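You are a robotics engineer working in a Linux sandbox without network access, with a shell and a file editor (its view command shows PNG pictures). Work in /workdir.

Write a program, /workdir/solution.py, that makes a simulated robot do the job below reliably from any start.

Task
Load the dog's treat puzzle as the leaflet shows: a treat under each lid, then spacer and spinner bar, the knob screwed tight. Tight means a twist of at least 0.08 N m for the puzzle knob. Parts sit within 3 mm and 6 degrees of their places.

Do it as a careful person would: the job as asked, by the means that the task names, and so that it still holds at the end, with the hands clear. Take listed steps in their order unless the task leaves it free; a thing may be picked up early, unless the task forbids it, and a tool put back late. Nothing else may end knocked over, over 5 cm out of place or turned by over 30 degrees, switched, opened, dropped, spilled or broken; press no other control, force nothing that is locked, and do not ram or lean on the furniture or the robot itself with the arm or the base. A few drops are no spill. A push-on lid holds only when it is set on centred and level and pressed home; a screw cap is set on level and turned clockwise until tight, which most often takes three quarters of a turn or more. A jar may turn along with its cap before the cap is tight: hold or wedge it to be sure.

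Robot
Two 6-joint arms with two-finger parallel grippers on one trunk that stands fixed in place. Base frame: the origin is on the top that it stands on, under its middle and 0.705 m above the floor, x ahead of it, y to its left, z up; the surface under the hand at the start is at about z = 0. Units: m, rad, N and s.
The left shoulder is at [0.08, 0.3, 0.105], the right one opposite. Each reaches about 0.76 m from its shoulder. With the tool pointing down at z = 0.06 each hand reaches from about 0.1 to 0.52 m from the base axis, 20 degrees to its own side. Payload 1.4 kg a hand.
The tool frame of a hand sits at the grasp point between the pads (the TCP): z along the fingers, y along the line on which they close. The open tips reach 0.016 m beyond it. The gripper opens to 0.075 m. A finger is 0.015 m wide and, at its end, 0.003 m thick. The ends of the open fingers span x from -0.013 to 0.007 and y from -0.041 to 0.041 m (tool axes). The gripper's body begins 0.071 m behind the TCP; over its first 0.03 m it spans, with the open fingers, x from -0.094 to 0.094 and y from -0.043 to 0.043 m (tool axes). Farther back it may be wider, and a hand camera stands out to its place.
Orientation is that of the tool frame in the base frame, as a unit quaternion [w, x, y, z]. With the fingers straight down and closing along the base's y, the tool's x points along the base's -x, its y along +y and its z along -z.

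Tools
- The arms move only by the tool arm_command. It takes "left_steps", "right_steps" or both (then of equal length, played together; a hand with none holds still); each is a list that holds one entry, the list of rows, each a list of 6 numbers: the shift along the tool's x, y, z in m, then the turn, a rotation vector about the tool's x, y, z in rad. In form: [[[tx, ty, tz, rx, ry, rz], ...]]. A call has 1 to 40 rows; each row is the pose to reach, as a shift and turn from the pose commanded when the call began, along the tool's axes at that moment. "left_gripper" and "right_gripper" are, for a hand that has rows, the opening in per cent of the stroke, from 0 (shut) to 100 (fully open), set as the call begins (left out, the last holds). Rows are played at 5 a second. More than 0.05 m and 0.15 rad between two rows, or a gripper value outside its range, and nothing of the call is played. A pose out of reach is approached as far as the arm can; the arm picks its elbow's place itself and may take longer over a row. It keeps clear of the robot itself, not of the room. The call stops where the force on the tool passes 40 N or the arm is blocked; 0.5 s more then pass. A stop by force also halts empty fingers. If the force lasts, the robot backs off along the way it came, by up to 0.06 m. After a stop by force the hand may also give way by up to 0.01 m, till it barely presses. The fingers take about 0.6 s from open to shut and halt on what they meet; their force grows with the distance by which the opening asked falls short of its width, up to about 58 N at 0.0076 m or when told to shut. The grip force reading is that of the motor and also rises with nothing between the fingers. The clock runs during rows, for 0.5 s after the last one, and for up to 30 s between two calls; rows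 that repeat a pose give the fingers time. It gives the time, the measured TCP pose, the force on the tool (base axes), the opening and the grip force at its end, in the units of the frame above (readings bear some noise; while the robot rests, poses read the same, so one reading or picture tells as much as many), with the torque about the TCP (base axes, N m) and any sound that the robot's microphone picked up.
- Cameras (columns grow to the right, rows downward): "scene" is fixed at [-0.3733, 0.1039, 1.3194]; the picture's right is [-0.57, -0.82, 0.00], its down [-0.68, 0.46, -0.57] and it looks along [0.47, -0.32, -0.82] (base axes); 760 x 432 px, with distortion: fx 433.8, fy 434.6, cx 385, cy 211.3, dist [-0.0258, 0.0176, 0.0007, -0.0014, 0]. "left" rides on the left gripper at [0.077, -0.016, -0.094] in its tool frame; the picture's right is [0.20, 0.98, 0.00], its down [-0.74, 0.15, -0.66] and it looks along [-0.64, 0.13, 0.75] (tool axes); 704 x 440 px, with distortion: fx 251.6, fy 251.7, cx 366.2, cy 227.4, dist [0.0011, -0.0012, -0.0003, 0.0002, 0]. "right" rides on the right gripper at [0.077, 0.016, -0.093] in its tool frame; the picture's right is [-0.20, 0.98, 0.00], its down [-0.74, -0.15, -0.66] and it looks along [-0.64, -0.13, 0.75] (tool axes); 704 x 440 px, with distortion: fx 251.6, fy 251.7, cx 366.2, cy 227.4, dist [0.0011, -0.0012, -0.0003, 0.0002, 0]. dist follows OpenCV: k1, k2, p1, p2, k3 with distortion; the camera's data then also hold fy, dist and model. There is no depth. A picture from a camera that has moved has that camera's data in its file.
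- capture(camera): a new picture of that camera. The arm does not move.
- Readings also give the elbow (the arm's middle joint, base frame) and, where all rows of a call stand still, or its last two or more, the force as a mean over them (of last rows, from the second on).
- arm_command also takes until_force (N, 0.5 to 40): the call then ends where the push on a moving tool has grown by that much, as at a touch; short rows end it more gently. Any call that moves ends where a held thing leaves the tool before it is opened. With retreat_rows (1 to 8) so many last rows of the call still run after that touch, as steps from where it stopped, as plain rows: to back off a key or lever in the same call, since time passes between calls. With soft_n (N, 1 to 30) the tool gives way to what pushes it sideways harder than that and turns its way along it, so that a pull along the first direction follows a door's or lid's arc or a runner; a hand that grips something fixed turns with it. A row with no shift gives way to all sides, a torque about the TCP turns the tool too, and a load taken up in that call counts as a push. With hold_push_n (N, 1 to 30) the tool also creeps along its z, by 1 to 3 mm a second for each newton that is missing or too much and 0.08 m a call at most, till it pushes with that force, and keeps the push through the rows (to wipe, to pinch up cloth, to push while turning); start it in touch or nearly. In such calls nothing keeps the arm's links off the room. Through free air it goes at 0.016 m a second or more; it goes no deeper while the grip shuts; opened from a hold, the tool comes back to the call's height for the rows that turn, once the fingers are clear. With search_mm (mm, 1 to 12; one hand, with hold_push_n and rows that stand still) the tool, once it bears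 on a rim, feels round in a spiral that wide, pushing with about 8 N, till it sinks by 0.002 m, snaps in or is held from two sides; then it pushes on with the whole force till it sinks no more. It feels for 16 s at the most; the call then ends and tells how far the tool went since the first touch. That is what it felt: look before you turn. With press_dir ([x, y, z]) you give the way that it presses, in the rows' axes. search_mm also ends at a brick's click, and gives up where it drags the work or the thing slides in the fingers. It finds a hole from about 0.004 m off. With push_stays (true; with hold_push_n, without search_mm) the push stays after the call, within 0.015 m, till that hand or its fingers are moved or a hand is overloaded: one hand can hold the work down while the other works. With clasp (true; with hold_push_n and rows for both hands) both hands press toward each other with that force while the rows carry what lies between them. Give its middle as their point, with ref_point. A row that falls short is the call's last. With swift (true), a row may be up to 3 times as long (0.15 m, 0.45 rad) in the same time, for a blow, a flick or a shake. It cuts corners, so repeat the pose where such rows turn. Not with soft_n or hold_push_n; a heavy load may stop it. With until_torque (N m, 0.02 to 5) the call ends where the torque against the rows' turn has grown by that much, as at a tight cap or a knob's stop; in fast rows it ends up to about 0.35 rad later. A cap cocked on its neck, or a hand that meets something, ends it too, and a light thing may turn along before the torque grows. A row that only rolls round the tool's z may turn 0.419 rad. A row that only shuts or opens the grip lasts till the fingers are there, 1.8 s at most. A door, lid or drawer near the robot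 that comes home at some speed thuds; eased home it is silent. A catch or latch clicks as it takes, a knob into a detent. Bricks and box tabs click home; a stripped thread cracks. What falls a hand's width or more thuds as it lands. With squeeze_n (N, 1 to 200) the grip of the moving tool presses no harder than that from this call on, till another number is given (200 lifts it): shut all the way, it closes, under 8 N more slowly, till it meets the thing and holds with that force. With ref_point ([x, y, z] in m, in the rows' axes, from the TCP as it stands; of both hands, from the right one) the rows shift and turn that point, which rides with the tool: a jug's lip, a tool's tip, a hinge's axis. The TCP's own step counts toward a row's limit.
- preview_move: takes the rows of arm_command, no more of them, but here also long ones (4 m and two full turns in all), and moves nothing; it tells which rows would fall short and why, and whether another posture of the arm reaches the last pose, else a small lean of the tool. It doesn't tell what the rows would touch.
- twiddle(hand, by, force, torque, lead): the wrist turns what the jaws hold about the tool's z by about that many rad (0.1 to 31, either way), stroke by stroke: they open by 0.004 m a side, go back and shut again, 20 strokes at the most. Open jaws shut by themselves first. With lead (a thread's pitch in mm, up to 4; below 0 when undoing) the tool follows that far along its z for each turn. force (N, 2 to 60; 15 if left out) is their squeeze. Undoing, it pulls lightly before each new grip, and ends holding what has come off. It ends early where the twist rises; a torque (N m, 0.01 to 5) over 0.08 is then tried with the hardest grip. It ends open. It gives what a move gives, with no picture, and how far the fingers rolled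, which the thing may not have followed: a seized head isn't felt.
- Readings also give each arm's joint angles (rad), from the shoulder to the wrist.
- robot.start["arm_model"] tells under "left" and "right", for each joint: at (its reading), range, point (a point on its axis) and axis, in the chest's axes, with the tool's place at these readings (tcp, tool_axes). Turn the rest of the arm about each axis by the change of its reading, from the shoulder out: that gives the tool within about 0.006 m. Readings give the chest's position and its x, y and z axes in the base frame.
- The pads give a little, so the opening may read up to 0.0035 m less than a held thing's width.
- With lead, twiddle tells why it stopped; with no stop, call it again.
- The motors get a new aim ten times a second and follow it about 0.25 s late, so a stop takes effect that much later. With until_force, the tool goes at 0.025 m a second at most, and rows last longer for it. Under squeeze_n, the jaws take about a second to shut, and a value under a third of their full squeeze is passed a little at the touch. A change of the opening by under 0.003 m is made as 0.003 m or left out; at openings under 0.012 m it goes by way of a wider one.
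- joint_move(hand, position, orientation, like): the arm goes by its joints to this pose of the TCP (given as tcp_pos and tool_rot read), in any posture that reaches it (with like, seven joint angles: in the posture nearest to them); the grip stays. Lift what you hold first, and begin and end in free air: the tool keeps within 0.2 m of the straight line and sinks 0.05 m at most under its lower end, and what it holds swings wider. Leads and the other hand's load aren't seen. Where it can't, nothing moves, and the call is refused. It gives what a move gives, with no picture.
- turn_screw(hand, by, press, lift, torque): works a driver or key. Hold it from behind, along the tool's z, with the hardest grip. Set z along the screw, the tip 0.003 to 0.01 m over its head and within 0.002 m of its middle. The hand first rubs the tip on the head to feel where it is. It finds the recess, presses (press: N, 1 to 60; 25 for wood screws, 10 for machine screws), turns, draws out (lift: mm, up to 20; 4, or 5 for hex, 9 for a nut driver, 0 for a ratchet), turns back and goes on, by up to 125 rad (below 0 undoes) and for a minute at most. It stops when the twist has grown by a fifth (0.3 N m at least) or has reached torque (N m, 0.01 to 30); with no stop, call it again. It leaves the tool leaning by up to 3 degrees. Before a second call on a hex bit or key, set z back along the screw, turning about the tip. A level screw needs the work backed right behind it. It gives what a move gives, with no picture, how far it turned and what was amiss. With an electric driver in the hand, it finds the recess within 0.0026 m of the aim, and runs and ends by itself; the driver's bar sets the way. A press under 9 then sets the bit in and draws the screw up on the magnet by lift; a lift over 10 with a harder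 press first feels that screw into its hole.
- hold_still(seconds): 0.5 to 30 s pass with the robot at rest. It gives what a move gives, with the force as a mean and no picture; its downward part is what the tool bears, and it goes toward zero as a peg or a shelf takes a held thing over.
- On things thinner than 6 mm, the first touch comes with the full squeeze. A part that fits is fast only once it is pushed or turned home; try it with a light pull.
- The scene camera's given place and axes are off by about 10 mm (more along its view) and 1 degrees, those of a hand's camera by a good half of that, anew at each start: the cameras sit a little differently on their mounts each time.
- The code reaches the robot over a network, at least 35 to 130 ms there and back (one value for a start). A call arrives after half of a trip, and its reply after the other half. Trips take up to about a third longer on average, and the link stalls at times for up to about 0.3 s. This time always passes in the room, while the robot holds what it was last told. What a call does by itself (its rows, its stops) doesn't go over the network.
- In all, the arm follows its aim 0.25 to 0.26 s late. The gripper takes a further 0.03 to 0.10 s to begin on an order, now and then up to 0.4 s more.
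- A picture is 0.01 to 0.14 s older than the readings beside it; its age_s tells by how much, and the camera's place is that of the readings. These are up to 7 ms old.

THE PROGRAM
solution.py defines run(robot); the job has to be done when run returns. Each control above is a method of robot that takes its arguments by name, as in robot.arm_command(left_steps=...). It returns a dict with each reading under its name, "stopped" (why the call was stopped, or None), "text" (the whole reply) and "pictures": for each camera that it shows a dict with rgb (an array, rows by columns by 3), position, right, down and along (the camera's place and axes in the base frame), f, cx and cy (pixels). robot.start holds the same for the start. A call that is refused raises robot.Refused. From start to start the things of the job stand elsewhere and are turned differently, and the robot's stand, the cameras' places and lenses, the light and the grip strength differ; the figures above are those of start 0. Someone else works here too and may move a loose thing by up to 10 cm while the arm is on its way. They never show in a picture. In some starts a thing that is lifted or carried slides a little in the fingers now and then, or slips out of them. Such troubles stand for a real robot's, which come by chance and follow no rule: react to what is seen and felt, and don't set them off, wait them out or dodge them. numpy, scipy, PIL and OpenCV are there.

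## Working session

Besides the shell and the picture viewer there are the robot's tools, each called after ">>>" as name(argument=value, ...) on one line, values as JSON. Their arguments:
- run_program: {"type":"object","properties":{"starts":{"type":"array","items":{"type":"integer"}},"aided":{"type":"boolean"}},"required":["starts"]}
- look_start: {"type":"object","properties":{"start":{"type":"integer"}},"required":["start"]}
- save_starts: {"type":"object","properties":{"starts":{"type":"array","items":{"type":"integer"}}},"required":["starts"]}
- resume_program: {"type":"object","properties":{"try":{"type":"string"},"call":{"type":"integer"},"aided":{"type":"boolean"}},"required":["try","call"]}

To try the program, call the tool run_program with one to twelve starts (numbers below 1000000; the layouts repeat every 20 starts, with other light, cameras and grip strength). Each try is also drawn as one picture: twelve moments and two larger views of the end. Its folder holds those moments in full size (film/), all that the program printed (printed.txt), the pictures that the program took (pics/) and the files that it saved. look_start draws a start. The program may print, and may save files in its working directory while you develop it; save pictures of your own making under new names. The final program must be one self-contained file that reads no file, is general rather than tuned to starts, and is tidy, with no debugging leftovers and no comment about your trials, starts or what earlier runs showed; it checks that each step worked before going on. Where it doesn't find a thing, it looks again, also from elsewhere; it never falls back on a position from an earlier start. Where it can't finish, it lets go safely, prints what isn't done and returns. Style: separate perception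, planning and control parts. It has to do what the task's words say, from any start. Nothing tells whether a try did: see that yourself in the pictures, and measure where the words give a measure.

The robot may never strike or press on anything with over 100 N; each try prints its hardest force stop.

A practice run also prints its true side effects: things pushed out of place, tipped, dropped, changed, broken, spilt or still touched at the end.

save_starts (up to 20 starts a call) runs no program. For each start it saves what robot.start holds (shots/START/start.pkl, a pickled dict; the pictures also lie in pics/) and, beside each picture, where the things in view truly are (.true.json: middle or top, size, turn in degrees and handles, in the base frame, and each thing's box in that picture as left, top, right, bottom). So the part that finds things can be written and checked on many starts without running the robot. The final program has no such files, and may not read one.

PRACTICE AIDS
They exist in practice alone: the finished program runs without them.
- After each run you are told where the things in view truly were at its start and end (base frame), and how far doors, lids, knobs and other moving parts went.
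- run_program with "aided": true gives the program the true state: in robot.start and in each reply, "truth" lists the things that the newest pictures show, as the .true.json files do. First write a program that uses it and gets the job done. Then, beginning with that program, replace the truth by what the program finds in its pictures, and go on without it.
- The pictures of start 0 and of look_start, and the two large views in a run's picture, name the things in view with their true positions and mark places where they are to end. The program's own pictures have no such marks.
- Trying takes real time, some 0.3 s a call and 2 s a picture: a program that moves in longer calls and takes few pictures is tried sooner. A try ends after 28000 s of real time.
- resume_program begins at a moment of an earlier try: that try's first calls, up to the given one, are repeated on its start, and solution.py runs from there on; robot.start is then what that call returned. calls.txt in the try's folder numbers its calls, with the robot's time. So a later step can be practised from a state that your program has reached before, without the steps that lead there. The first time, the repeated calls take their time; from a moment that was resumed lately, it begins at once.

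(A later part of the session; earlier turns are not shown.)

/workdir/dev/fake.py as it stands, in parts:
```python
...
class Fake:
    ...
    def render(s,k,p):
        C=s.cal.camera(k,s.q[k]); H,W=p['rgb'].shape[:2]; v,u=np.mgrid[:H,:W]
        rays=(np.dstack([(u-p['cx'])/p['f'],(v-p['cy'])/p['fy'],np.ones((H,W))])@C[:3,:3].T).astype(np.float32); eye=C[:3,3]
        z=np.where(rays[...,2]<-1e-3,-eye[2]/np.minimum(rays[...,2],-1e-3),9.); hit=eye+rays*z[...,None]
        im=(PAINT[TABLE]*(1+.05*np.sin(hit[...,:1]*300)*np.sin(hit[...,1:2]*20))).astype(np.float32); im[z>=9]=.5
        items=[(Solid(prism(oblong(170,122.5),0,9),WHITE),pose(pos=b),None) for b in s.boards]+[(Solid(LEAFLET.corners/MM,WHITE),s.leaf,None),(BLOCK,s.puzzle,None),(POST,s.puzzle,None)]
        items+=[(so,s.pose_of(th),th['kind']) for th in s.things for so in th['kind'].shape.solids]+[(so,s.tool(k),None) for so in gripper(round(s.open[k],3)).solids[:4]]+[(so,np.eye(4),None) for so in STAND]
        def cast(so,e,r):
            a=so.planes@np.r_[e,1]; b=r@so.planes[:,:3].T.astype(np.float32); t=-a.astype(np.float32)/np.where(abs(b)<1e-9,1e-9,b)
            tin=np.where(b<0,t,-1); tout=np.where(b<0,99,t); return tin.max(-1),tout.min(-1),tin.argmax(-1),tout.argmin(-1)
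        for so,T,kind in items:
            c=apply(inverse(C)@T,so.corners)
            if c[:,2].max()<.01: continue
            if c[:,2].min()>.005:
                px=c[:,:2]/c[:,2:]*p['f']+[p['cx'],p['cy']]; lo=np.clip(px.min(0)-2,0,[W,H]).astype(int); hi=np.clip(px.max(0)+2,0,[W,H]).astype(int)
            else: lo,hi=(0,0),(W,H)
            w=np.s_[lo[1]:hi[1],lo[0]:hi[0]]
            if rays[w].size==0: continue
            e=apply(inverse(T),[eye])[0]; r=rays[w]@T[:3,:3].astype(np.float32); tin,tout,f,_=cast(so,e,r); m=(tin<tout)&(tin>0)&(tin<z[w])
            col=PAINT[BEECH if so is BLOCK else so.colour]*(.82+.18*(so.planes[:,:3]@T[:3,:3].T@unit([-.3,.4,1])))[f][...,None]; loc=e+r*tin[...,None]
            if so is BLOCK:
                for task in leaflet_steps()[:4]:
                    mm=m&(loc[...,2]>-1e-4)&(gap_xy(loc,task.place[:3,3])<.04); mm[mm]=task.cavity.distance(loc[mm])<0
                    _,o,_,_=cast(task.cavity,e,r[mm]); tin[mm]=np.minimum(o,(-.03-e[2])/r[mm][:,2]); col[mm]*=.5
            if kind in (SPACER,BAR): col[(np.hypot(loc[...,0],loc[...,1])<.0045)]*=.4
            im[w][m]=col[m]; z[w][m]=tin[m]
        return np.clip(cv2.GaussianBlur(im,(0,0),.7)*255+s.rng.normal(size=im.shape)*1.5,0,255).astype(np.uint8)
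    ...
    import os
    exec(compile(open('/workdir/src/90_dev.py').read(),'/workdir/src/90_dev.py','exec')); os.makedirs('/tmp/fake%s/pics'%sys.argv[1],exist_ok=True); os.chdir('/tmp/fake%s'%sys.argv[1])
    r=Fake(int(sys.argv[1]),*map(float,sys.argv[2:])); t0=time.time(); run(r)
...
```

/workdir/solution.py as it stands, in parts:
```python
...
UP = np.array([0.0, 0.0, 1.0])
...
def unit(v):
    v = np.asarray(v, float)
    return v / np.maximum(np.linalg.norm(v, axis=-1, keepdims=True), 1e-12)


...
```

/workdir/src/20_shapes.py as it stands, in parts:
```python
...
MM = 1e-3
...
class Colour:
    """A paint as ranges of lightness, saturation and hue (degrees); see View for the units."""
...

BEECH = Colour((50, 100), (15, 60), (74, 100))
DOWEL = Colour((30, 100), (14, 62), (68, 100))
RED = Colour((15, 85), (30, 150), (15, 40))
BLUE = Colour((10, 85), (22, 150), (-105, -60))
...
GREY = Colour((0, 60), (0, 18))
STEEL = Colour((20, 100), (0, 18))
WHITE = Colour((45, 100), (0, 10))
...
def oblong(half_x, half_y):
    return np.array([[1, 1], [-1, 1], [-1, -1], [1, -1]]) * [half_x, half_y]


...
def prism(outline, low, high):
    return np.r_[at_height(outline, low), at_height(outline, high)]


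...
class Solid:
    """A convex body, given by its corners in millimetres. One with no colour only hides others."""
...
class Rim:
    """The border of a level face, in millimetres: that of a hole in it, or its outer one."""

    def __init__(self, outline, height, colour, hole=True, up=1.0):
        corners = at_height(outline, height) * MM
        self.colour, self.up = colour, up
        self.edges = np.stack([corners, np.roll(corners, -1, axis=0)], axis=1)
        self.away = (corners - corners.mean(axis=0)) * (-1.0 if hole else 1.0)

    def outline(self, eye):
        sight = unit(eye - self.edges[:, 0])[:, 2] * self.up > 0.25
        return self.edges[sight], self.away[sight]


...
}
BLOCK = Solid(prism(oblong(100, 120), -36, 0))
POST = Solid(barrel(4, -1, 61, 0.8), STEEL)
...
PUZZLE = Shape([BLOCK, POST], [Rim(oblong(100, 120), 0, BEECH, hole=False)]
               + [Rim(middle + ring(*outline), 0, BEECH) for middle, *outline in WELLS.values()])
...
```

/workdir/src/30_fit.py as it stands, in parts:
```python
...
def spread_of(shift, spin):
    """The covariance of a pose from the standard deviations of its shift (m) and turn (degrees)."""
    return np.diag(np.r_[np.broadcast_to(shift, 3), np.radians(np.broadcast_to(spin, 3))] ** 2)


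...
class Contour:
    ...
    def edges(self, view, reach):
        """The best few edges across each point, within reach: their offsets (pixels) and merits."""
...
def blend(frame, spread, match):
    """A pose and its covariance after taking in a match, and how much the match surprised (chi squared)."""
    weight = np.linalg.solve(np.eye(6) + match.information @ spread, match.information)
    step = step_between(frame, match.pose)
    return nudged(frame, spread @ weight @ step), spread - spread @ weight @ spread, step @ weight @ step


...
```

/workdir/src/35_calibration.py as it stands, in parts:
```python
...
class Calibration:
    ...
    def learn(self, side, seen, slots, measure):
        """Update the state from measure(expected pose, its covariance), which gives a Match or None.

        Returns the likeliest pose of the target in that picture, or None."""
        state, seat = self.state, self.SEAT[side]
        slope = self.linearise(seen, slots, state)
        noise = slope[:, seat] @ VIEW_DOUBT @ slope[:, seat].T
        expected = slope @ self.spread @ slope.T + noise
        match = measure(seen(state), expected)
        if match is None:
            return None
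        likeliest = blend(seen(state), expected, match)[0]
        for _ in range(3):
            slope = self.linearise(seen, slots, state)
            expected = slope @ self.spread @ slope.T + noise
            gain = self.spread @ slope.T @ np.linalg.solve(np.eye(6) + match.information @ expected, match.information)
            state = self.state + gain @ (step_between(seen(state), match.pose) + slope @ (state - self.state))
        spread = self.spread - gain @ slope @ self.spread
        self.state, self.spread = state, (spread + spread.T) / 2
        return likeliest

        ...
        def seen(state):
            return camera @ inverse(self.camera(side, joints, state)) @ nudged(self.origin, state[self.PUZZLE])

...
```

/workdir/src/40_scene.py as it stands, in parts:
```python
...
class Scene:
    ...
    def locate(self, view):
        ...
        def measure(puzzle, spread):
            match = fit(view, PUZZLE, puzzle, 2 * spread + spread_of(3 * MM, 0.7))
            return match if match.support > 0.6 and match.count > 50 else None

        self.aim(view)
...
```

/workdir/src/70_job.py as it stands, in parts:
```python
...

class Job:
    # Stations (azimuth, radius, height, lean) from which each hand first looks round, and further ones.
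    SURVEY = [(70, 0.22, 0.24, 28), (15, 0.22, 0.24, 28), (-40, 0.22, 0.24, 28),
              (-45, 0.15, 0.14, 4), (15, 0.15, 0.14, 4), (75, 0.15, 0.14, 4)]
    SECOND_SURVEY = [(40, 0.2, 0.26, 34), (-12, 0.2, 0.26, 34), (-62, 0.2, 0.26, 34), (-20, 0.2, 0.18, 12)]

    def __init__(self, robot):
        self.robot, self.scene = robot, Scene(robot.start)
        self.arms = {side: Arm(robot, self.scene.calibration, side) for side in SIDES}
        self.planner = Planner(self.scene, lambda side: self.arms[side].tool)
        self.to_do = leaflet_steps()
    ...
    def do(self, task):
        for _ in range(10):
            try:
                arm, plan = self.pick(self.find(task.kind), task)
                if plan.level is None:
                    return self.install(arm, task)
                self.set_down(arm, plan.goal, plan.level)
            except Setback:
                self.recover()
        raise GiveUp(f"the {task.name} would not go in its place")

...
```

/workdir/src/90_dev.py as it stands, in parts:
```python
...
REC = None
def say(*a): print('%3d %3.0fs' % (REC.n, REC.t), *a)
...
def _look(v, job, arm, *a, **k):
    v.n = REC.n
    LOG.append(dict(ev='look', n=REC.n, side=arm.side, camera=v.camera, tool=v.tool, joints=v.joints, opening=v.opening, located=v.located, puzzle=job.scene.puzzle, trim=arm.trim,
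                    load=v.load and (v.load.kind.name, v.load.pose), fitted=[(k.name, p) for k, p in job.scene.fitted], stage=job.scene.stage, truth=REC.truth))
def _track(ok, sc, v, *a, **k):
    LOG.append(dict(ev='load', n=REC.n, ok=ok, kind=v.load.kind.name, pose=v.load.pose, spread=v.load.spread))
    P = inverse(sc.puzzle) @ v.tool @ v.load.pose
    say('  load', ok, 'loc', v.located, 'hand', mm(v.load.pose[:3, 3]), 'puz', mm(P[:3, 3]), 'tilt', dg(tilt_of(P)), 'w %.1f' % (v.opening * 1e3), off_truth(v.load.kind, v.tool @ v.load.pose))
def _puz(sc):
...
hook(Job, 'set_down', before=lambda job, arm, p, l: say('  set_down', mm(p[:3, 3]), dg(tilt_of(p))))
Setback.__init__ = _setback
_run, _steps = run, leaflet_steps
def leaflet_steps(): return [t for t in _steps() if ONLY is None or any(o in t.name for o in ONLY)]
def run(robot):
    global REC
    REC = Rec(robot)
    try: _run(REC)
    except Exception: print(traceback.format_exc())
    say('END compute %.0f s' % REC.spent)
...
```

View /workdir/view/a.png

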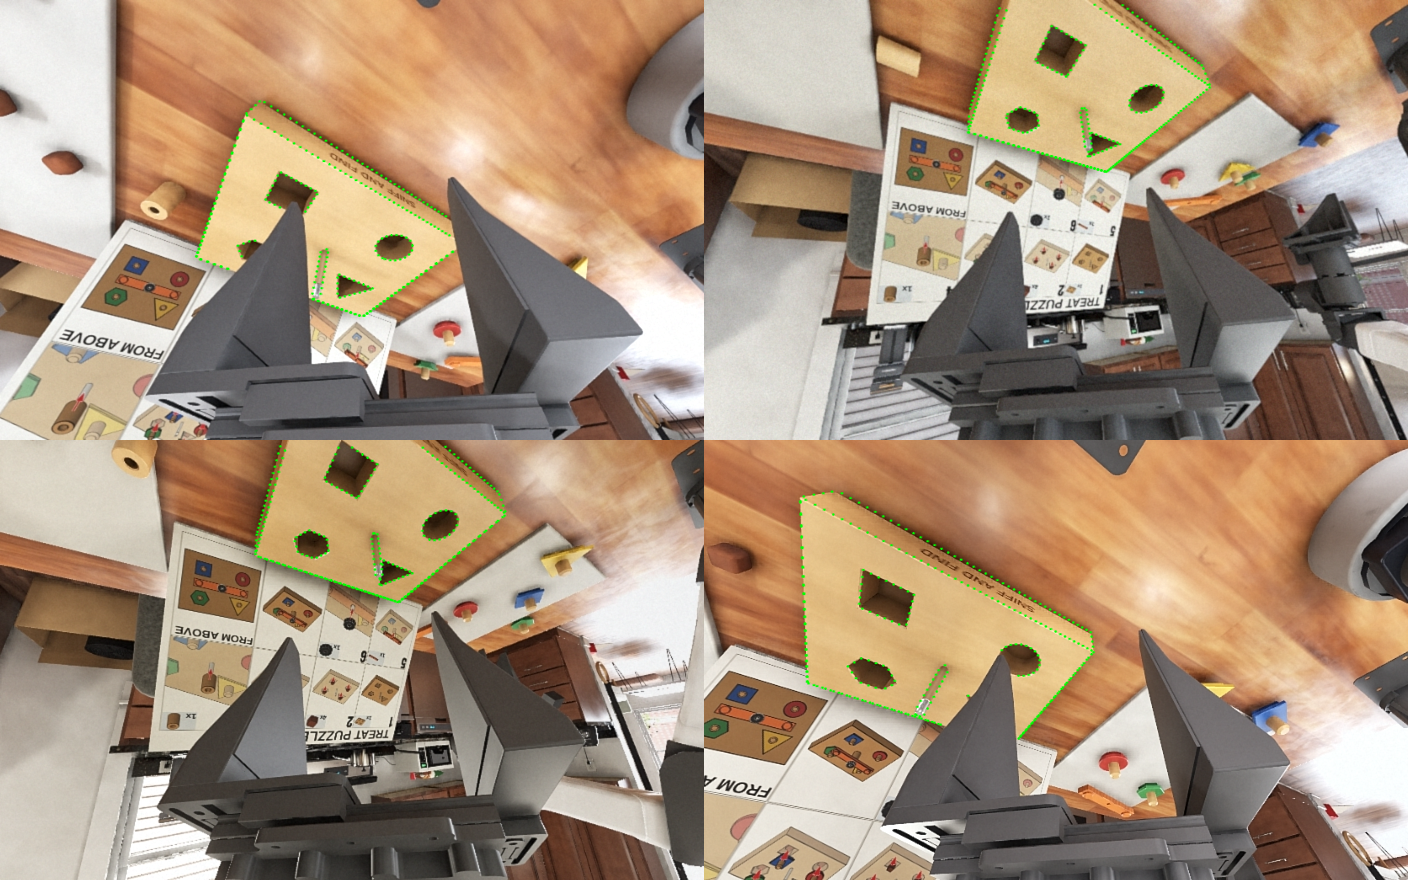

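```bash
cd /workdir && python - <<'E'
p='src/20_shapes.py'; s=open(p).read()
s=s.replace('''BEECH = Colour((50, 100), (15, 60), (74, 100))
''','''BEECH = Colour((50, 100), (15, 60), (74, 100))
SHADED_BEECH = Colour((25, 100), (15, 70), (65, 100))
''')
s=s.replace("STEEL = Colour((20, 100), (0, 18))","STEEL = Colour((10, 100), (0, 70))")
s=s.replace('''    """The border of a level face, in millimetres: that of a hole in it, or its outer one."""
''','''    """The border of a level face, in millimetres: that of a hole in it, or its crease with the sides in view."""
''')
s=s.replace('''        self.colour, self.up = colour, up
        self.edges = np.stack([corners, np.roll(corners, -1, axis=0)], axis=1)
        self.away = (corners - corners.mean(axis=0)) * (-1.0 if hole else 1.0)
''','''        self.colour, self.hole, self.up = colour, hole, up
        self.edges = np.stack([corners, np.roll(corners, -1, axis=0)], axis=1)
        self.away = (self.edges.mean(axis=1) - corners.mean(axis=0)) * (-1.0 if hole else 1.0)
''')
s=s.replace('''        sight = unit(eye - self.edges[:, 0])[:, 2] * self.up > 0.25
        return''','''        rays = unit(eye - self.edges[:, 0])
        sight = (rays[:, 2] * self.up > 0.25) & (self.hole | (np.sum(rays * self.away, axis=1) > 0))
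        return''')
s=s.replace("BLOCK = Solid(prism(oblong(100, 120), -36, 0))","BLOCK = Solid(prism(oblong(100, 120), -33, 0), SHADED_BEECH)")
open(p,'w').write(s)
p='src/40_scene.py'; s=open(p).read()
s=s.replace('''            match = fit(view, PUZZLE, puzzle, 2 * spread + spread_of(3 * MM, 0.7))
            return match if match.support > 0.6 and match.count > 50 else None
''','''            match = fit(view, PUZZLE, puzzle, 2 * spread)
            if match.support < 0.7:
                wider = fit(view, PUZZLE, puzzle, 2 * spread + spread_of(3 * MM, 0.7))
                match = wider if wider.support > match.support + 0.05 else match
            return match if match.support > 0.55 and match.count > 50 else None
''')
open(p,'w').write(s)
p='src/35_calibration.py'; s=open(p).read()
s=s.replace('''        likeliest = blend(seen(state), expected, match)[0]
''','''        surprise = blend(seen(state), expected, match)[2]
        if surprise > 25.0:     # something has been pushed; the calibration is not to blame
            noise = noise + expected * surprise / 6
        likeliest = blend(seen(state), slope @ self.spread @ slope.T + noise, match)[0]
        self.surprise = surprise
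''')
open(p,'w').write(s)
p='src/70_job.py'; s=open(p).read()
s=s.replace("class Job:\n","class Job:\n    ATTEMPTS = 10\n").replace("for _ in range(10):\n            try:","for _ in range(self.ATTEMPTS):\n            try:")
open(p,'w').write(s)
p='src/90_dev.py'; s=open(p).read()
s=s.replace("located=v.located, puzzle","located=v.located, surprise=getattr(job.scene.calibration, 'surprise', 0), puzzle")
s=s.replace("say('  load', ok, 'loc', v.located,","say('  load', ok, 'loc', v.located and round(sc.calibration.surprise),")
s=s.replace("Setback.__init__ = _setback","""Setback.__init__ = _setback
Job.ATTEMPTS = 4
_do = Job.do
def _try_do(job, task):
    if REC.t > 750: return say('OUT OF TIME', task.name)
    try: _do(job, task)
    except GiveUp as e: say('GAVE UP', e)
Job.do = _try_do""")
open(p,'w').write(s)
E
sed -i 's/col=PAINT\[BEECH if so is BLOCK else so.colour\]/col=PAINT[BEECH if so is BLOCK else so.colour]/' dev/fake.py
cat > dev/build.sh <<'E'
#!/bin/sh
cd /workdir
if [ "$1" = final ]; then cat src/[0-8]*.py > solution.py; else cat src/[0-8]*.py src/90_dev.py > solution.py; fi
python -c "import ast;ast.parse(open('/workdir/solution.py').read())" && wc -l solution.py
E
chmod +x dev/build.sh; cd dev; (timeout 560 python fake.py 0 > /tmp/f0.txt 2>&1 &) ; timeout 560 python fake.py 2 0.3 0.3 > /tmp/f1.txt 2>&1; for i in $(seq 100); do pgrep -f fake.py >/dev/null || break; sleep 3; done;  grep -E "SETBACK|Trace|Error|Stopped|sim|FAKE|GAVE|TASK" /tmp/f0.txt /tmp/f1.txt | cut -c1-150; grep -o "loc [0-9]*" /tmp/f0.txt | cut -c5- | tr '\n' ' '
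```

```text
/tmp/f0.txt: 31  56s == TASK treat in the hexagonal well
/tmp/f0.txt: 57  95s == TASK treat in the triangular well
/tmp/f0.txt: 73 117s == TASK treat in the square well
/tmp/f0.txt: 89 139s == TASK treat in the round well
/tmp/f0.txt:108 163s == TASK hexagonal lid
/tmp/f0.txt:145 220s == TASK triangular lid
/tmp/f0.txt:168 259s == TASK square lid
/tmp/f0.txt:217 314s == TASK round lid
/tmp/f0.txt:241 344s == TASK spacer
/tmp/f0.txt:262 372s == TASK spinner bar
/tmp/f0.txt:317 448s == TASK knob
/tmp/f0.txt:sim 509 s, compute 38 s, calls 351, pics 128, real 99
/tmp/f1.txt: 29  49s == TASK treat in the hexagonal well
/tmp/f1.txt: 47  81s == TASK treat in the triangular well
/tmp/f1.txt:   FAKE slip treat [ 0.38 -0.08  0.04]
/tmp/f1.txt: 56  94s SETBACK the held thing left the tool
/tmp/f1.txt: 75 120s == TASK treat in the square well
/tmp/f1.txt: 90 142s == TASK treat in the round well
/tmp/f1.txt:131 230s GAVE UP no treat is to be found
/tmp/f1.txt:131 230s == TASK hexagonal lid
/tmp/f1.txt:160 263s == TASK triangular lid
/tmp/f1.txt:181 289s == TASK square lid
/tmp/f1.txt:   FAKE slip square lid [ 0.25 -0.11  0.05]
/tmp/f1.txt:189 304s SETBACK the held thing left the tool
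/tmp/f1.txt:234 400s GAVE UP no square lid is to be found
/tmp/f1.txt:234 400s == TASK round lid
/tmp/f1.txt:255 423s == TASK spacer
/tmp/f1.txt:287 472s == TASK spinner bar
/tmp/f1.txt:322 524s == TASK knob
/tmp/f1.txt:sim 578 s, compute 50 s, calls 344, pics 128, real 112
 1 6 2 5 3  2 1  0 0  5 2 5 2  1 6 5 1 3  3 1 1 2 12 7 6 8 7 5 0 7 11 7 10 7 0 1 3 2 2 2 3 2 1 4   1 0 4 1 3 0 2 2 2 1  1 5 2 2 1 3 
```

```bash
cd /workdir && dev/build.sh
```

```text
1935 solution.py
```

>>> run_program(starts=[0,1,3,5,7,10,13,14], aided=true)

```text
start 0: the program ran to its end; ended at 785 s after 486 calls; force stops 0; side effects: none; picture: runs/006_start0/film.png
truly, at the start (base frame, m): round lid middle [0.397, 0.13, 0.027], turned -90.0 degrees; dog treat middle [0.235, -0.508, 0.018], turned 61.0 degrees; square lid middle [0.317, 0.244, 0.027], turned -150.0 degrees; dog treat middle [0.227, -0.44, 0.018], turned -28.0 degrees; triangular lid middle [0.179, 0.157, 0.02], turned 121.0 degrees; dog treat middle [0.334, -0.457, 0.018], turned -71.0 degrees; hexagonal lid middle [0.559, 0.229, 0.023], turned 75.0 degrees; dog treat middle [0.371, -0.414, 0.018], turned -144.0 degrees; wooden spacer middle [0.364, -0.329, 0.018], turned 50.0 degrees; spinner bar middle [0.463, 0.309, 0.017], turned 108.0 degrees; puzzle knob middle [0.354, -0.627, 0.017], turned -78.0 degrees; puzzle lid board middle [0.377, 0.185, 0.005], turned -90.0 degrees; treat puzzle middle [0.317, -0.16, 0.049], turned -90.0 degrees; puzzle leaflet middle [0.537, -0.16, 0.133], turned -90.0 degrees; dog treat board middle [0.377, -0.505, 0.005], turned -90.0 degrees; coffee pad middle [0.4, -0.725, 0.018], turned 0.0 degrees
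truly, at the end (base frame, m): round lid middle [0.268, -0.098, 0.047], turned -119.0 degrees; square lid middle [0.268, -0.222, 0.047], turned 180.0 degrees; triangular lid middle [0.358, -0.089, 0.047], turned 29.0 degrees; hexagonal lid middle [0.368, -0.222, 0.047], turned -30.0 degrees; wooden spacer middle [0.318, -0.16, 0.055], turned 79.0 degrees; spinner bar middle [0.296, 0.141, 0.017], turned 150.0 degrees; puzzle knob middle [0.354, -0.627, 0.017], turned -78.0 degrees; dog treat board middle [0.377, -0.505, 0.005], turned -90.0 degrees; treat puzzle middle [0.318, -0.16, 0.049], turned -90.0 degrees; puzzle lid board middle [0.377, 0.185, 0.005], turned -90.0 degrees; puzzle leaflet middle [0.537, -0.16, 0.133], turned -90.0 degrees; coffee pad middle [0.4, -0.725, 0.018], turned 0.0 degrees
truly, parts that move: coffee mill drawer slides from 0 (shut) to 75 (open) mm: 0 at the start, 0 to 0 on the way, 0 at the end; coffee mill crank turns from 0 (shut) to 360 (open) degrees: 0 at the start, 0 to 0 on the way, 0 at the end
look_at [158.8 -431.2 15.7] 0.27
438 667s   look_at [11.3 -449.3 15.4] 0.18
440 671s   look_at [339.0 -71.3 15.5] 0.27
442 677s   look_at [158.6 -611.2 15.7] 0.27
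444 682s   look_at [158.9 -251.2 15.7] 0.27
447 691s   look_at [519.1 108.6 15.4] 0.27
449 695s   look_at [637.0 50.4 12.8] 0.18
449 695s   look_at [637.0 50.4 12.8] 0.21
449 695s   look_at [159.0 -71.2 15.6] 0.27
452 703s   look_at [61.1 194.0 14.8] 0.18
455 712s   look_at [18.7 -183.1 12.5] 0.18
458 721s   look_at [339.1 108.7 15.5] 0.27
461 729s   look_at [159.1 108.8 15.6] 0.27
463 733s   look_at [66.5 -195.4 14.1] 0.18
466 741s   look_at [519.2 288.6 15.4] 0.27
469 748s   look_at [633.8 89.1 14.4] 0.18
471 752s   look_at [636.4 68.0 14.0] 0.21
471 752s   look_at [339.2 288.7 15.5] 0.27
473 756s   look_at [630.6 321.2 14.0] 0.18
475 760s   look_at [637.2 154.6 14.0] 0.18
477 763s   look_at [634.7 322.9 14.8] 0.18
479 767s   look_at [159.2 288.8 15.6] 0.27
482 776s GAVE UP no knob is to be found
486 785s END compute 73 s

start 1: the program ran to its end; ended at 723 s after 631 calls; force stops 0; side effects: none; picture: runs/006_start1/film.png
truly, at the start (base frame, m): round lid middle [0.397, 0.23, 0.027], turned -90.0 degrees; dog treat middle [0.292, -0.483, 0.018], turned -174.0 degrees; square lid middle [0.189, 0.372, 0.022], turned -165.0 degrees; dog treat middle [0.256, -0.288, 0.018], turned 148.0 degrees; triangular lid middle [0.32, 0.33, 0.027], turned 162.0 degrees; dog treat middle [0.312, -0.32, 0.018], turned -125.0 degrees; hexagonal lid middle [0.334, 0.424, 0.022], turned 173.0 degrees; dog treat middle [0.354, -0.392, 0.018], turned 51.0 degrees; wooden spacer middle [0.363, -0.259, 0.012], turned -3.0 degrees; spinner bar middle [0.467, 0.39, 0.017], turned 122.0 degrees; puzzle knob middle [0.532, -0.539, 0.011], turned 10.0 degrees; dog treat board middle [0.377, -0.405, 0.005], turned -90.0 degrees; treat puzzle middle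 [0.317, -0.06, 0.049], turned -90.0 degrees; puzzle leaflet middle [0.537, -0.06, 0.133], turned -90.0 degrees; puzzle lid board middle [0.377, 0.285, 0.005], turned -90.0 degrees; coffee pad middle [0.4, -0.625, 0.018], turned 0.0 degrees
truly, at the end (base frame, m): square lid middle [0.267, -0.122, 0.047], turned 90.0 degrees; triangular lid middle [0.357, -0.006, 0.047], turned 150.0 degrees; hexagonal lid middle [0.367, -0.122, 0.047], turned 90.0 degrees; spinner bar middle [0.317, -0.06, 0.081], turned 91.0 degrees; puzzle knob middle [0.337, -0.356, 0.017], turned -18.0 degrees; dog treat board middle [0.377, -0.404, 0.005], turned -90.0 degrees; puzzle lid board middle [0.377, 0.285, 0.005], turned -90.0 degrees; coffee pad middle [0.4, -0.625, 0.018], turned 0.0 degrees; coffee pad middle [0.4, -0.625, 0.006], turned 0.0 degrees; treat puzzle middle [0.317, -0.06, 0.049], turned -90.0 degrees; coffee mill middle [0.29, -0.72, 0.083], turned -90.0 degrees; coffee mill drawer middle [0.268, -0.72, 0.032], slid to 0.0 (shut 0.0, open 0.075); teal gym shorts middle [0.07, -0.733, 0.035], its own corners (two of the hem, then the upper outer ends) [[0.119, -0.744, 0.001], [0.114, -0.627, 0.001], [0.003, -0.614, 0.005], [-0.02, -0.762, 0.002]], the middle of its top edge [0.049, -0.656, 0.001], 18% lying open; coffee mill crank middle [0.29, -0.787, 0.198], turned to 0.0 degrees (shut 0.0, open 360.0); coffee dripper middle [0.507, -0.678, 0.159], turned 170.0 degrees; coffee carafe middle [0.504, -0.677, 0.058], turned 170.0 degrees
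truly, parts that move: coffee mill crank turns from 0 (shut) to 360 (open) degrees: 0 at the start, 0 to 0 on the way, 0 at the end; coffee mill drawer slides from 0 (shut) to 75 (open) mm: 0 at the start, 0 to 0 on the way, 0 at the end
605 690s   plan ('right', 0.4, 'lean', '[0.1]', '') [336.5 -358.9 16.9] ev 0.81 err [-0.5 -2.9 -0.1] yaw - tilt 0/0
607 692s   plan ('right', 0.9, 'lean', '[22.6]', '') [337.7 -358.6 19.9] ev 0.81 err [0.7 -2.6 2.9] yaw - tilt 23/0
609 695s SETBACK the knob looks different each time
612 699s   plan ('right', 0.6, 'lean', '[0.1]', '') [340.0 -359.1 16.9] ev 0.69 err [3.0 -3.1 -0.1] yaw - tilt 0/0
614 701s   plan ('right', 0.8, 'lean', '[19.7]', '') [338.0 -357.8 19.1] ev 0.79 err [1.0 -1.8 2.1] yaw - tilt 20/0
616 704s   plan ('right', 0.5, 'lean', '[0.0]', '') [340.5 -359.4 16.8] ev 0.69 err [3.5 -3.4 -0.2] yaw - tilt 0/0
620 708s   plan ('right', 0.9, 'lean', '[20.8]', '') [337.7 -358.7 19.1] ev 0.80 err [0.7 -2.7 2.1] yaw - tilt 21/0
622 710s   plan ('right', 6.3, 'lean', '[17.4]', 'relay') [347.1 -365.7 12.6] ev 0.72 err [10.1 -9.7 -4.4] yaw - tilt 53/0
624 714s SETBACK the knob looks different each time
627 717s GAVE UP the knob would not go in its place
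631 723s END compute 47 s

start 3: the program ran to its end; ended at 559 s after 395 calls; force stops 0; side effects: none; picture: runs/006_start3/film.png
truly, at the start (base frame, m): round lid middle [0.397, 0.03, 0.027], turned -90.0 degrees; dog treat middle [0.196, -0.52, 0.014], turned 141.0 degrees; square lid middle [0.276, 0.072, 0.027], turned 60.0 degrees; dog treat middle [0.254, -0.619, 0.018], turned -78.0 degrees; triangular lid middle [0.177, 0.082, 0.019], turned 142.0 degrees; dog treat middle [0.354, -0.428, 0.009], turned 48.0 degrees; hexagonal lid middle [0.427, 0.223, 0.023], turned 165.0 degrees; dog treat middle [0.351, -0.553, 0.018], turned 34.0 degrees; wooden spacer middle [0.37, -0.607, 0.027], turned 117.0 degrees; spinner bar middle [0.542, 0.05, 0.017], turned 144.0 degrees; puzzle knob middle [0.454, -0.7, 0.017], turned 37.0 degrees; puzzle lid board middle [0.377, 0.085, 0.005], turned -90.0 degrees; dog treat board middle [0.377, -0.605, 0.005], turned -90.0 degrees; treat puzzle middle [0.317, -0.26, 0.049], turned -90.0 degrees; coffee pad middle [0.4, -0.825, 0.018], turned 0.0 degrees; coffee pad middle [0.4, -0.825, 0.006], turned 0.0 degrees
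truly, at the end (base frame, m): round lid middle [0.267, -0.198, 0.047], turned -120.0 degrees; square lid middle [0.267, -0.321, 0.047], turned 0.0 degrees; triangular lid middle [0.357, -0.189, 0.047], turned 31.0 degrees; hexagonal lid middle [0.367, -0.321, 0.047], turned 90.0 degrees; wooden spacer middle [0.317, -0.26, 0.055], turned 154.0 degrees; spinner bar middle [0.317, -0.26, 0.081], turned -90.0 degrees; puzzle knob middle [0.337, -0.435, 0.008], turned 41.0 degrees; treat puzzle middle [0.317, -0.26, 0.049], turned -90.0 degrees; dog treat board middle [0.377, -0.605, 0.005], turned -90.0 degrees; puzzle leaflet middle [0.537, -0.26, 0.133], turned -90.0 degrees; puzzle lid board middle [0.377, 0.085, 0.005], turned -90.0 degrees
truly, parts that move: coffee mill drawer slides from 0 (shut) to 75 (open) mm: 0 at the start, 0 to 0 on the way, 0 at the end
oad True loc 9 hand [-0.8 -0.1 12.2] puz [-25.1 -171.3 18.5] tilt [23.1] w 29.0 err [4.9 -3.6 -1.5] yaw - tilt 23/0
372 525s   set_down [340.0 -440.0 10.7] [12.0]
374 528s   load True loc False hand [-1.0 -0.2 12.5] puz [20.3 -188.3 -2.0] tilt [13.4] w 29.0 err [2.4 -2.4 -1.1] yaw - tilt 13/11
378 533s   plan ('right', 0.5, 'lean', '[0.0]', '') [340.4 -435.9 7.7] ev 0.82 err [3.4 -0.9 -0.3] yaw - tilt 0/0
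380 538s   plan ('right', 3.9, 'lean', '[33.7]', '') [343.8 -440.2 11.0] ev 0.82 err [6.8 -5.2 3.0] yaw - tilt 34/0
382 541s   plan ('right', 1.2, 'lean', '[8.4]', '') [356.0 -440.4 4.5] ev 0.69 err [19.0 -5.4 -3.5] yaw - tilt 8/0
384 544s   plan ('right', 0.3, 'lean', '[0.1]', '') [341.5 -437.5 7.6] ev 0.86 err [4.5 -2.5 -0.4] yaw - tilt 0/0
386 546s   plan ('right', 0.8, 'lean', '[21.4]', '') [343.0 -437.6 8.4] ev 0.81 err [6.0 -2.6 0.4] yaw - tilt 21/0
388 549s SETBACK the knob looks different each time
391 553s GAVE UP the knob would not go in its place
395 559s END compute 51 s

start 5: the program ran to its end; ended at 785 s after 475 calls; force stops 0; side effects: none; picture: runs/006_start5/film.png
truly, at the start (base frame, m): round lid middle [0.399, 0.037, 0.027], turned -90.0 degrees; dog treat middle [0.107, -0.638, 0.009], turned 116.0 degrees; square lid middle [0.19, 0.157, 0.023], turned -32.0 degrees; dog treat middle [0.266, -0.573, 0.018], turned -115.0 degrees; triangular lid middle [0.221, 0.032, 0.027], turned -59.0 degrees; dog treat middle [0.317, -0.45, 0.009], turned -88.0 degrees; hexagonal lid middle [0.45, 0.173, 0.027], turned 122.0 degrees; dog treat middle [0.341, -0.574, 0.018], turned -144.0 degrees; wooden spacer middle [0.427, -0.545, 0.027], turned -90.0 degrees; spinner bar middle [0.54, 0.136, 0.017], turned -106.0 degrees; puzzle knob middle [0.416, -0.695, 0.017], turned -115.0 degrees; puzzle lid board middle [0.379, 0.092, 0.005], turned -90.0 degrees; dog treat board middle [0.377, -0.605, 0.005], turned -90.0 degrees; treat puzzle middle [0.317, -0.26, 0.049], turned -90.0 degrees; coffee pad middle [0.4, -0.825, 0.018], turned 0.0 degrees; coffee pad middle [0.4, -0.825, 0.006], turned 0.0 degrees
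truly, at the end (base frame, m): round lid middle [0.267, -0.198, 0.047], turned -103.0 degrees; square lid middle [0.268, -0.322, 0.047], turned 180.0 degrees; triangular lid middle [0.373, -0.198, 0.047], turned -90.0 degrees; hexagonal lid middle [0.368, -0.322, 0.047], turned 90.0 degrees; wooden spacer middle [0.317, -0.26, 0.055], turned -45.0 degrees; spinner bar middle [0.54, 0.136, 0.017], turned -106.0 degrees; puzzle knob middle [0.416, -0.695, 0.017], turned -115.0 degrees; treat puzzle middle [0.318, -0.26, 0.049], turned -90.0 degrees; dog treat board middle [0.377, -0.605, 0.005], turned -90.0 degrees; puzzle leaflet middle [0.537, -0.26, 0.133], turned -90.0 degrees; puzzle lid board middle [0.379, 0.092, 0.005], turned -90.0 degrees
truly, parts that move: coffee mill drawer slides from 0 (shut) to 75 (open) mm: 0 at the start, 0 to 0 on the way, 0 at the end
ook_at [520.1 5.0 15.8] 0.27
429 685s   look_at [520.7 185.0 15.8] 0.27
432 693s   look_at [519.5 -175.0 15.9] 0.27
435 700s   look_at [158.8 -353.7 16.3] 0.27
438 709s   look_at [286.6 -828.7 5.7] 0.18
441 719s   look_at [338.8 -354.4 16.1] 0.27
443 724s   look_at [308.9 -753.5 6.1] 0.18
445 728s   look_at [308.9 -753.5 6.1] 0.21
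447 731s   look_at [425.9 -62.9 6.3] 0.18
449 738s   look_at [425.9 -62.9 6.3] 0.21
451 741s   look_at [518.8 -355.0 15.9] 0.27
453 746s   look_at [568.4 -656.9 6.1] 0.18
455 750s   look_at [600.9 -683.4 17.2] 0.21
455 750s   look_at [158.2 -533.7 16.4] 0.27
457 755s   look_at [338.2 -534.4 16.2] 0.27
459 758s   look_at [518.2 -535.0 16.0] 0.27
461 761s   look_at [562.4 -597.2 15.1] 0.18
463 764s   look_at [562.4 -597.2 15.1] 0.21
465 767s   look_at [157.6 -713.7 16.4] 0.27
467 771s   look_at [337.6 -714.4 16.2] 0.27
469 774s   look_at [517.6 -715.0 16.0] 0.27
471 777s GAVE UP no spinner bar is to be found
471 777s OUT OF TIME knob
475 785s END compute 71 s

start 7: the program ran to its end; ended at 907 s after 663 calls; force stops 0; side effects: none; picture: runs/006_start7/film.png
truly, at the start (base frame, m): round lid middle [0.397, 0.23, 0.027], turned -90.0 degrees; dog treat middle [0.146, -0.243, 0.009], turned -108.0 degrees; square lid middle [0.191, 0.335, 0.022], turned 93.0 degrees; dog treat middle [0.238, -0.386, 0.018], turned 23.0 degrees; triangular lid middle [0.28, 0.261, 0.027], turned 119.0 degrees; dog treat middle [0.31, -0.349, 0.018], turned -113.0 degrees; hexagonal lid middle [0.38, 0.425, 0.022], turned -27.0 degrees; dog treat middle [0.33, -0.239, 0.009], turned 100.0 degrees; wooden spacer middle [0.362, -0.398, 0.027], turned 18.0 degrees; spinner bar middle [0.535, 0.343, 0.017], turned -75.0 degrees; puzzle knob middle [0.504, -0.436, 0.017], turned -165.0 degrees; puzzle lid board middle [0.377, 0.285, 0.005], turned -90.0 degrees; dog treat board middle [0.377, -0.405, 0.005], turned -90.0 degrees; treat puzzle middle [0.317, -0.06, 0.049], turned -90.0 degrees; puzzle leaflet middle [0.537, -0.06, 0.133], turned -90.0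 degrees; coffee pad middle [0.4, -0.625, 0.018], turned 0.0 degrees
truly, at the end (base frame, m): round lid middle [0.267, 0.002, 0.047], turned -119.0 degrees; square lid middle [0.267, -0.122, 0.047], turned 179.0 degrees; triangular lid middle [0.357, 0.011, 0.047], turned 30.0 degrees; hexagonal lid middle [0.367, -0.122, 0.047], turned 90.0 degrees; wooden spacer middle [0.362, -0.398, 0.027], turned 18.0 degrees; spinner bar middle [0.317, -0.06, 0.045], turned -90.0 degrees; puzzle knob middle [0.504, -0.436, 0.017], turned -165.0 degrees; dog treat board middle [0.377, -0.405, 0.005], turned -90.0 degrees; puzzle lid board middle [0.377, 0.285, 0.005], turned -90.0 degrees; coffee pad middle [0.4, -0.625, 0.018], turned 0.0 degrees; coffee pad middle [0.4, -0.625, 0.006], turned 0.0 degrees; treat puzzle middle [0.317, -0.06, 0.049], turned -90.0 degrees; coffee mill middle [0.29, -0.72, 0.083], turned -90.0 degrees; coffee mill drawer middle [0.268, -0.72, 0.032], slid to 0.0 (shut 0.0, open 0.075); teal gym shorts middle [0.07, -0.733, 0.035], its own corners (two of the hem, then the upper outer ends) [[0.119, -0.744, 0.001], [0.114, -0.627, 0.001], [0.003, -0.614, 0.005], [-0.02, -0.762, 0.002]], the middle of its top edge [0.049, -0.656, 0.001], 18% lying open; coffee mill crank middle [0.29, -0.787, 0.198], turned to 0.0 degrees (shut 0.0, open 360.0)
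truly, parts that move: coffee mill drawer slides from 0 (shut) to 75 (open) mm: 0 at the start, 0 to 0 on the way, 0 at the end; coffee mill crank turns from 0 (shut) to 360 (open) degrees: 0 at the start, 0 to 0 on the way, 0 at the end
 [339.3 -149.4 15.8] 0.27
583 778s   look_at [159.7 -509.6 15.9] 0.27
585 782s   look_at [521.5 -439.6 14.3] 0.18
589 788s   look_at [521.5 -439.6 14.3] 0.21
591 790s   look_at [159.5 -329.6 15.9] 0.27
596 800s   look_at [634.7 -366.4 14.9] 0.18
601 811s   look_at [33.5 -431.8 15.9] 0.18
608 821s   look_at [104.7 -613.6 16.6] 0.18
610 824s   look_at [104.7 -613.6 16.6] 0.21
617 829s   look_at [159.3 -149.6 15.8] 0.27
625 841s   look_at [519.2 30.8 15.7] 0.27
627 844s   look_at [339.2 30.6 15.7] 0.27
629 847s   look_at [159.2 30.4 15.8] 0.27
636 854s   look_at [519.0 210.8 15.7] 0.27
638 858s   look_at [339.0 210.6 15.7] 0.27
640 860s   look_at [159.0 210.4 15.8] 0.27
643 868s   look_at [17.9 436.9 15.9] 0.18
652 885s   look_at [518.8 390.8 15.6] 0.27
655 893s   look_at [634.7 184.0 14.9] 0.18
655 893s   look_at [634.7 184.0 14.9] 0.21
657 897s   look_at [338.8 390.6 15.7] 0.27
659 901s   look_at [158.8 390.4 15.7] 0.27
659 901s GAVE UP no knob is to be found
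663 907s END compute 78 s

start 10: the program ran to its end; ended at 553 s after 361 calls; force stops 0; side effects: none; picture: runs/006_start10/film.png
truly, at the start (base frame, m): round lid middle [0.313, 0.131, 0.027], turned -90.0 degrees; dog treat middle [0.143, -0.452, 0.013], turned -29.0 degrees; square lid middle [0.152, 0.235, 0.027], turned 45.0 degrees; dog treat middle [0.194, -0.594, 0.018], turned -137.0 degrees; triangular lid middle [0.182, 0.136, 0.027], turned -33.0 degrees; dog treat middle [0.259, -0.404, 0.018], turned -127.0 degrees; hexagonal lid middle [0.293, 0.305, 0.027], turned 28.0 degrees; dog treat middle [0.252, -0.51, 0.018], turned -90.0 degrees; wooden spacer middle [0.316, -0.443, 0.027], turned -70.0 degrees; spinner bar middle [0.446, 0.21, 0.017], turned 85.0 degrees; puzzle knob middle [0.415, -0.634, 0.013], turned -73.0 degrees; puzzle lid board middle [0.293, 0.186, 0.005], turned -90.0 degrees; dog treat board middle [0.327, -0.505, 0.005], turned -90.0 degrees; coffee pad middle [0.35, -0.725, 0.018], turned 0.0 degrees; coffee mill drawer middle [0.218, -0.82, 0.032], slid to 0.0 (shut 0.0, open 0.075); coffee mill middle [0.24, -0.82, 0.083], turned -90.0 degrees
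truly, at the end (base frame, m): round lid middle [0.217, -0.098, 0.047], turned -71.0 degrees; square lid middle [0.217, -0.222, 0.047], turned -90.0 degrees; triangular lid middle [0.322, -0.098, 0.047], turned -90.0 degrees; hexagonal lid middle [0.317, -0.223, 0.047], turned -30.0 degrees; wooden spacer middle [0.268, -0.16, 0.055], turned 11.0 degrees; spinner bar middle [0.242, -0.155, 0.05], turned 92.0 degrees; puzzle knob middle [0.272, -0.485, 0.017], turned -66.0 degrees; dog treat board middle [0.328, -0.506, 0.005], turned -90.0 degrees; puzzle lid board middle [0.293, 0.186, 0.005], turned -90.0 degrees; treat puzzle middle [0.267, -0.16, 0.049], turned -90.0 degrees; puzzle leaflet middle [0.489, -0.161, 0.133], turned -90.0 degrees; coffee pad middle [0.35, -0.725, 0.018], turned 0.0 degrees; coffee pad middle [0.35, -0.725, 0.006], turned 0.0 degrees
truly, parts that move: coffee mill drawer slides from 0 (shut) to 75 (open) mm: 0 at the start, 0 to 0 on the way, 0 at the end; coffee mill crank turns from 0 (shut) to 360 (open) degrees: 0 at the start, 0 to 0 on the way, 0 at the end
-3.1 0.0 13.4] puz [132.8 -476.4 28.2] tilt [52.0] w 29.0 err [-0.1 -3.0 4.3] yaw - tilt 52/50
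338 520s   set_down [280.0 -500.0 22.2] [24.0]
340 523s   load True loc False hand [-3.7 0.0 13.4] puz [9.2 -330.0 9.8] tilt [22.2] w 29.0 err [0.3 -4.8 2.0] yaw - tilt 22/21
344 528s   plan ('right', 0.3, 'lean', '[0.0]', '') [275.0 -493.9 16.8] ev 0.61 err [3.0 -8.9 -0.2] yaw - tilt 0/0
346 531s   plan ('right', 0.4, 'lean', '[16.4]', '') [271.1 -489.4 19.3] ev 0.76 err [-0.9 -4.4 2.3] yaw - tilt 16/0
348 534s   plan ('right', 4.0, 'lean', '[15.4]', 'relay') [274.7 -492.6 16.5] ev 0.71 err [2.7 -7.6 -0.5] yaw - tilt 45/0
350 537s   plan ('right', 4.5, 'lean', '[16.0]', 'relay') [276.5 -492.3 15.4] ev 0.68 err [4.5 -7.3 -1.6] yaw - tilt 46/0
352 540s   plan ('right', 4.5, 'lean', '[15.3]', 'relay') [273.4 -495.2 15.1] ev 0.67 err [1.4 -10.2 -1.9] yaw - tilt 45/0
354 543s SETBACK the knob looks different each time
357 547s GAVE UP the knob would not go in its place
361 553s END compute 47 s

start 13: the program ran to its end; ended at 715 s after 535 calls; force stops 0; side effects: none; picture: runs/006_start13/film.png
truly, at the start (base frame, m): round lid middle [0.334, 0.388, 0.027], turned -92.0 degrees; dog treat middle [0.177, -0.272, 0.018], turned -90.0 degrees; square lid middle [0.044, 0.456, 0.018], turned -75.0 degrees; triangular lid middle [0.241, 0.422, 0.027], turned 179.0 degrees; dog treat middle [0.249, -0.079, 0.009], turned 73.0 degrees; hexagonal lid middle [0.493, 0.373, 0.024], turned -172.0 degrees; dog treat middle [0.292, -0.116, 0.01], turned -25.0 degrees; wooden spacer middle [0.321, -0.236, 0.027], turned 29.0 degrees; spinner bar middle [0.452, 0.455, 0.017], turned 12.0 degrees; puzzle knob middle [0.272, -0.376, 0.017], turned -170.0 degrees; dog treat board middle [0.327, -0.255, 0.005], turned -90.0 degrees; coffee pad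 middle [0.35, -0.475, 0.018], turned 0.0 degrees; coffee pad middle [0.35, -0.475, 0.006], turned 0.0 degrees; coffee dripper middle [0.457, -0.528, 0.159], turned 170.0 degrees; puzzle lid board middle [0.315, 0.444, 0.005], turned -92.0 degrees; coffee carafe middle [0.454, -0.527, 0.058], turned 170.0 degrees
truly, at the end (base frame, m): round lid middle [0.217, 0.153, 0.047], turned -175.0 degrees; square lid middle [0.218, 0.028, 0.047], turned 91.0 degrees; hexagonal lid middle [0.318, 0.028, 0.047], turned 150.0 degrees; wooden spacer middle [0.268, 0.09, 0.055], turned 71.0 degrees; spinner bar middle [0.268, 0.09, 0.081], turned -90.0 degrees; puzzle knob middle [0.12, -0.091, 0.008], turned -112.0 degrees; puzzle lid board middle [0.315, 0.444, 0.005], turned -92.0 degrees; coffee pad middle [0.35, -0.475, 0.018], turned 0.0 degrees; coffee mill middle [0.24, -0.57, 0.083], turned -90.0 degrees; coffee pad middle [0.35, -0.475, 0.006], turned 0.0 degrees; dog treat board middle [0.327, -0.254, 0.005], turned -90.0 degrees; coffee mill drawer middle [0.218, -0.57, 0.032], slid to 0.0 (shut 0.0, open 0.075); coffee mill crank middle [0.24, -0.637, 0.198], turned to 0.0 degrees (shut 0.0, open 360.0); coffee dripper middle [0.458, -0.529, 0.159], turned 170.0 degrees; coffee carafe middle [0.454, -0.527, 0.058], turned 170.0 degrees; teal gym shorts middle [0.02, -0.583, 0.035], its own corners (two of the hem, then the upper outer ends) [[0.069, -0.594, 0.001], [0.064, -0.477, 0.001], [-0.047, -0.464, 0.005], [-0.07, -0.612, 0.002]], the middle of its top edge [-0.001, -0.506, 0.001], 18% lying open
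truly, parts that move: coffee mill drawer slides from 0 (shut) to 75 (open) mm: 0 at the start, 0 to 0 on the way, 0 at the end; coffee mill crank turns from 0 (shut) to 360 (open) degrees: 0 at the start, 0 to 0 on the way, 0 at the end

499 659s   plan ('right', 3.5, 'lean', '[6.5]', 'relay') [275.3 -374.0 13.5] ev 0.69 err [3.3 1.0 -3.5] yaw - tilt 20/0
501 662s   plan ('right', 3.5, 'lean', '[2.0]', 'relay') [275.1 -374.0 13.7] ev 0.69 err [3.1 1.0 -3.3] yaw - tilt 19/0
505 669s   grip w 28.7 f 25.1
507 671s   load True loc False hand [-0.9 0.1 12.5] puz [9.5 -469.2 31.1] tilt [31.4] w 29.0 err [2.3 1.7 -0.2] yaw - tilt 31/1
507 671s   set_down [120.0 -80.0 9.4] [6.0]
509 676s   load True loc 6 hand [-1.2 -0.1 12.5] puz [-147.0 -160.4 -3.4] tilt [6.0] w 29.0 err [0.7 4.2 -2.3] yaw - tilt 6/24
513 680s   plan ('left', 0.4, 'lean', '[0.0]', '') [121.0 -89.1 7.9] ev 0.79 err [1.0 1.9 -0.1] yaw - tilt 0/0
521 695s   plan ('left', 1.2, 'lean', '[20.9]', '') [120.5 -89.8 9.2] ev 0.86 err [0.5 1.2 1.2] yaw - tilt 21/0
528 702s   plan None [123.6 -104.4 -2.2] ev 0.77 err [3.6 -13.4 -10.2] yaw - tilt 54/0
528 702s SETBACK no grasp suits the knob
531 706s GAVE UP the knob would not go in its place
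535 715s END compute 59 s

start 14: the program ran to its end; ended at 576 s after 381 calls; force stops 0; side effects: none; picture: runs/006_start14/film.png
truly, at the start (base frame, m): round lid middle [0.397, 0.23, 0.027], turned -90.0 degrees; dog treat middle [0.239, -0.244, 0.009], turned 5.0 degrees; square lid middle [0.29, 0.36, 0.027], turned 169.0 degrees; dog treat middle [0.266, -0.27, 0.01], turned -176.0 degrees; triangular lid middle [0.191, 0.368, 0.022], turned 107.0 degrees; dog treat middle [0.296, -0.242, 0.009], turned -53.0 degrees; hexagonal lid middle [0.409, 0.378, 0.027], turned -132.0 degrees; dog treat middle [0.388, -0.413, 0.018], turned -34.0 degrees; wooden spacer middle [0.342, -0.237, 0.018], turned -176.0 degrees; spinner bar middle [0.536, 0.255, 0.017], turned 44.0 degrees; puzzle knob middle [0.471, -0.508, 0.017], turned 170.0 degrees; puzzle lid board middle [0.377, 0.285, 0.005], turned -90.0 degrees; dog treat board middle [0.393, -0.419, 0.005], turned -94.0 degrees; treat puzzle middle [0.317, -0.06, 0.049], turned -90.0 degrees; puzzle leaflet middle [0.537, -0.06, 0.133], turned -90.0 degrees; coffee pad middle [0.4, -0.625, 0.018], turned 0.0 degrees
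truly, at the end (base frame, m): round lid middle [0.267, 0.001, 0.047], turned -136.0 degrees; square lid middle [0.267, -0.122, 0.047], turned 180.0 degrees; triangular lid middle [0.357, -0.006, 0.047], turned 150.0 degrees; hexagonal lid middle [0.367, -0.122, 0.047], turned -30.0 degrees; wooden spacer middle [0.318, -0.06, 0.055], turned -147.0 degrees; spinner bar middle [0.297, -0.06, 0.052], turned -92.0 degrees; puzzle knob middle [0.337, -0.419, 0.017], turned 101.0 degrees; dog treat board middle [0.393, -0.419, 0.005], turned -94.0 degrees; puzzle lid board middle [0.377, 0.285, 0.005], turned -90.0 degrees; coffee pad middle [0.4, -0.625, 0.018], turned 0.0 degrees; coffee pad middle [0.4, -0.625, 0.006], turned 0.0 degrees; treat puzzle middle [0.317, -0.06, 0.049], turned -90.0 degrees; coffee mill middle [0.29, -0.72, 0.083], turned -90.0 degrees; coffee mill drawer middle [0.268, -0.72, 0.032], slid to 0.0 (shut 0.0, open 0.075); teal gym shorts middle [0.07, -0.733, 0.035], its own corners (two of the hem, then the upper outer ends) [[0.119, -0.744, 0.001], [0.114, -0.627, 0.001], [0.003, -0.614, 0.005], [-0.02, -0.762, 0.002]], the middle of its top edge [0.049, -0.656, 0.001], 18% lying open; coffee mill crank middle [0.29, -0.787, 0.198], turned to 0.0 degrees (shut 0.0, open 360.0)
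truly, parts that move: coffee mill drawer slides from 0 (shut) to 75 (open) mm: 0 at the start, 0 to 0 on the way, 0 at the end; coffee mill crank turns from 0 (shut) to 360 (open) degrees: 0 at the start, 0 to 0 on the way, 0 at the end
72.0 -510.5 17.0] ev 0.65 err [1.0 -2.5 -0.0] yaw - tilt 0/0
355 536s   plan ('right', 2.1, 'lean', '[30.7]', '') [470.9 -510.8 20.4] ev 0.73 err [-0.1 -2.8 3.4] yaw - tilt 31/0
357 539s   plan ('right', 1.1, 'lean', '[0.0]', '') [471.9 -509.1 17.1] ev 0.64 err [0.9 -1.1 0.1] yaw - tilt 0/0
359 542s SETBACK the knob looks different each time
362 546s   plan ('right', 4.0, 'lean', '[2.6]', 'relay') [470.6 -510.2 19.5] ev 0.75 err [-0.4 -2.2 2.5] yaw - tilt 19/0
364 549s   plan ('right', 4.0, 'lean', '[3.5]', 'relay') [471.2 -509.7 20.5] ev 0.74 err [0.2 -1.7 3.5] yaw - tilt 24/0
369 558s   grip w 28.6 f 23.6
371 560s   load True loc False hand [1.0 0.1 11.4] puz [151.3 -447.7 28.2] tilt [17.3] w 29.0 err [0.2 -1.9 -1.0] yaw - tilt 17/1
371 560s   set_down [340.0 -420.0 19.8] [12.0]
373 564s   load True loc False hand [1.2 0.1 11.3] puz [24.5 -356.0 7.6] tilt [11.9] w 29.0 err [-0.4 -0.9 -1.4] yaw - tilt 12/5
377 569s GAVE UP the knob would not go in its place
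381 576s END compute 53 s
```

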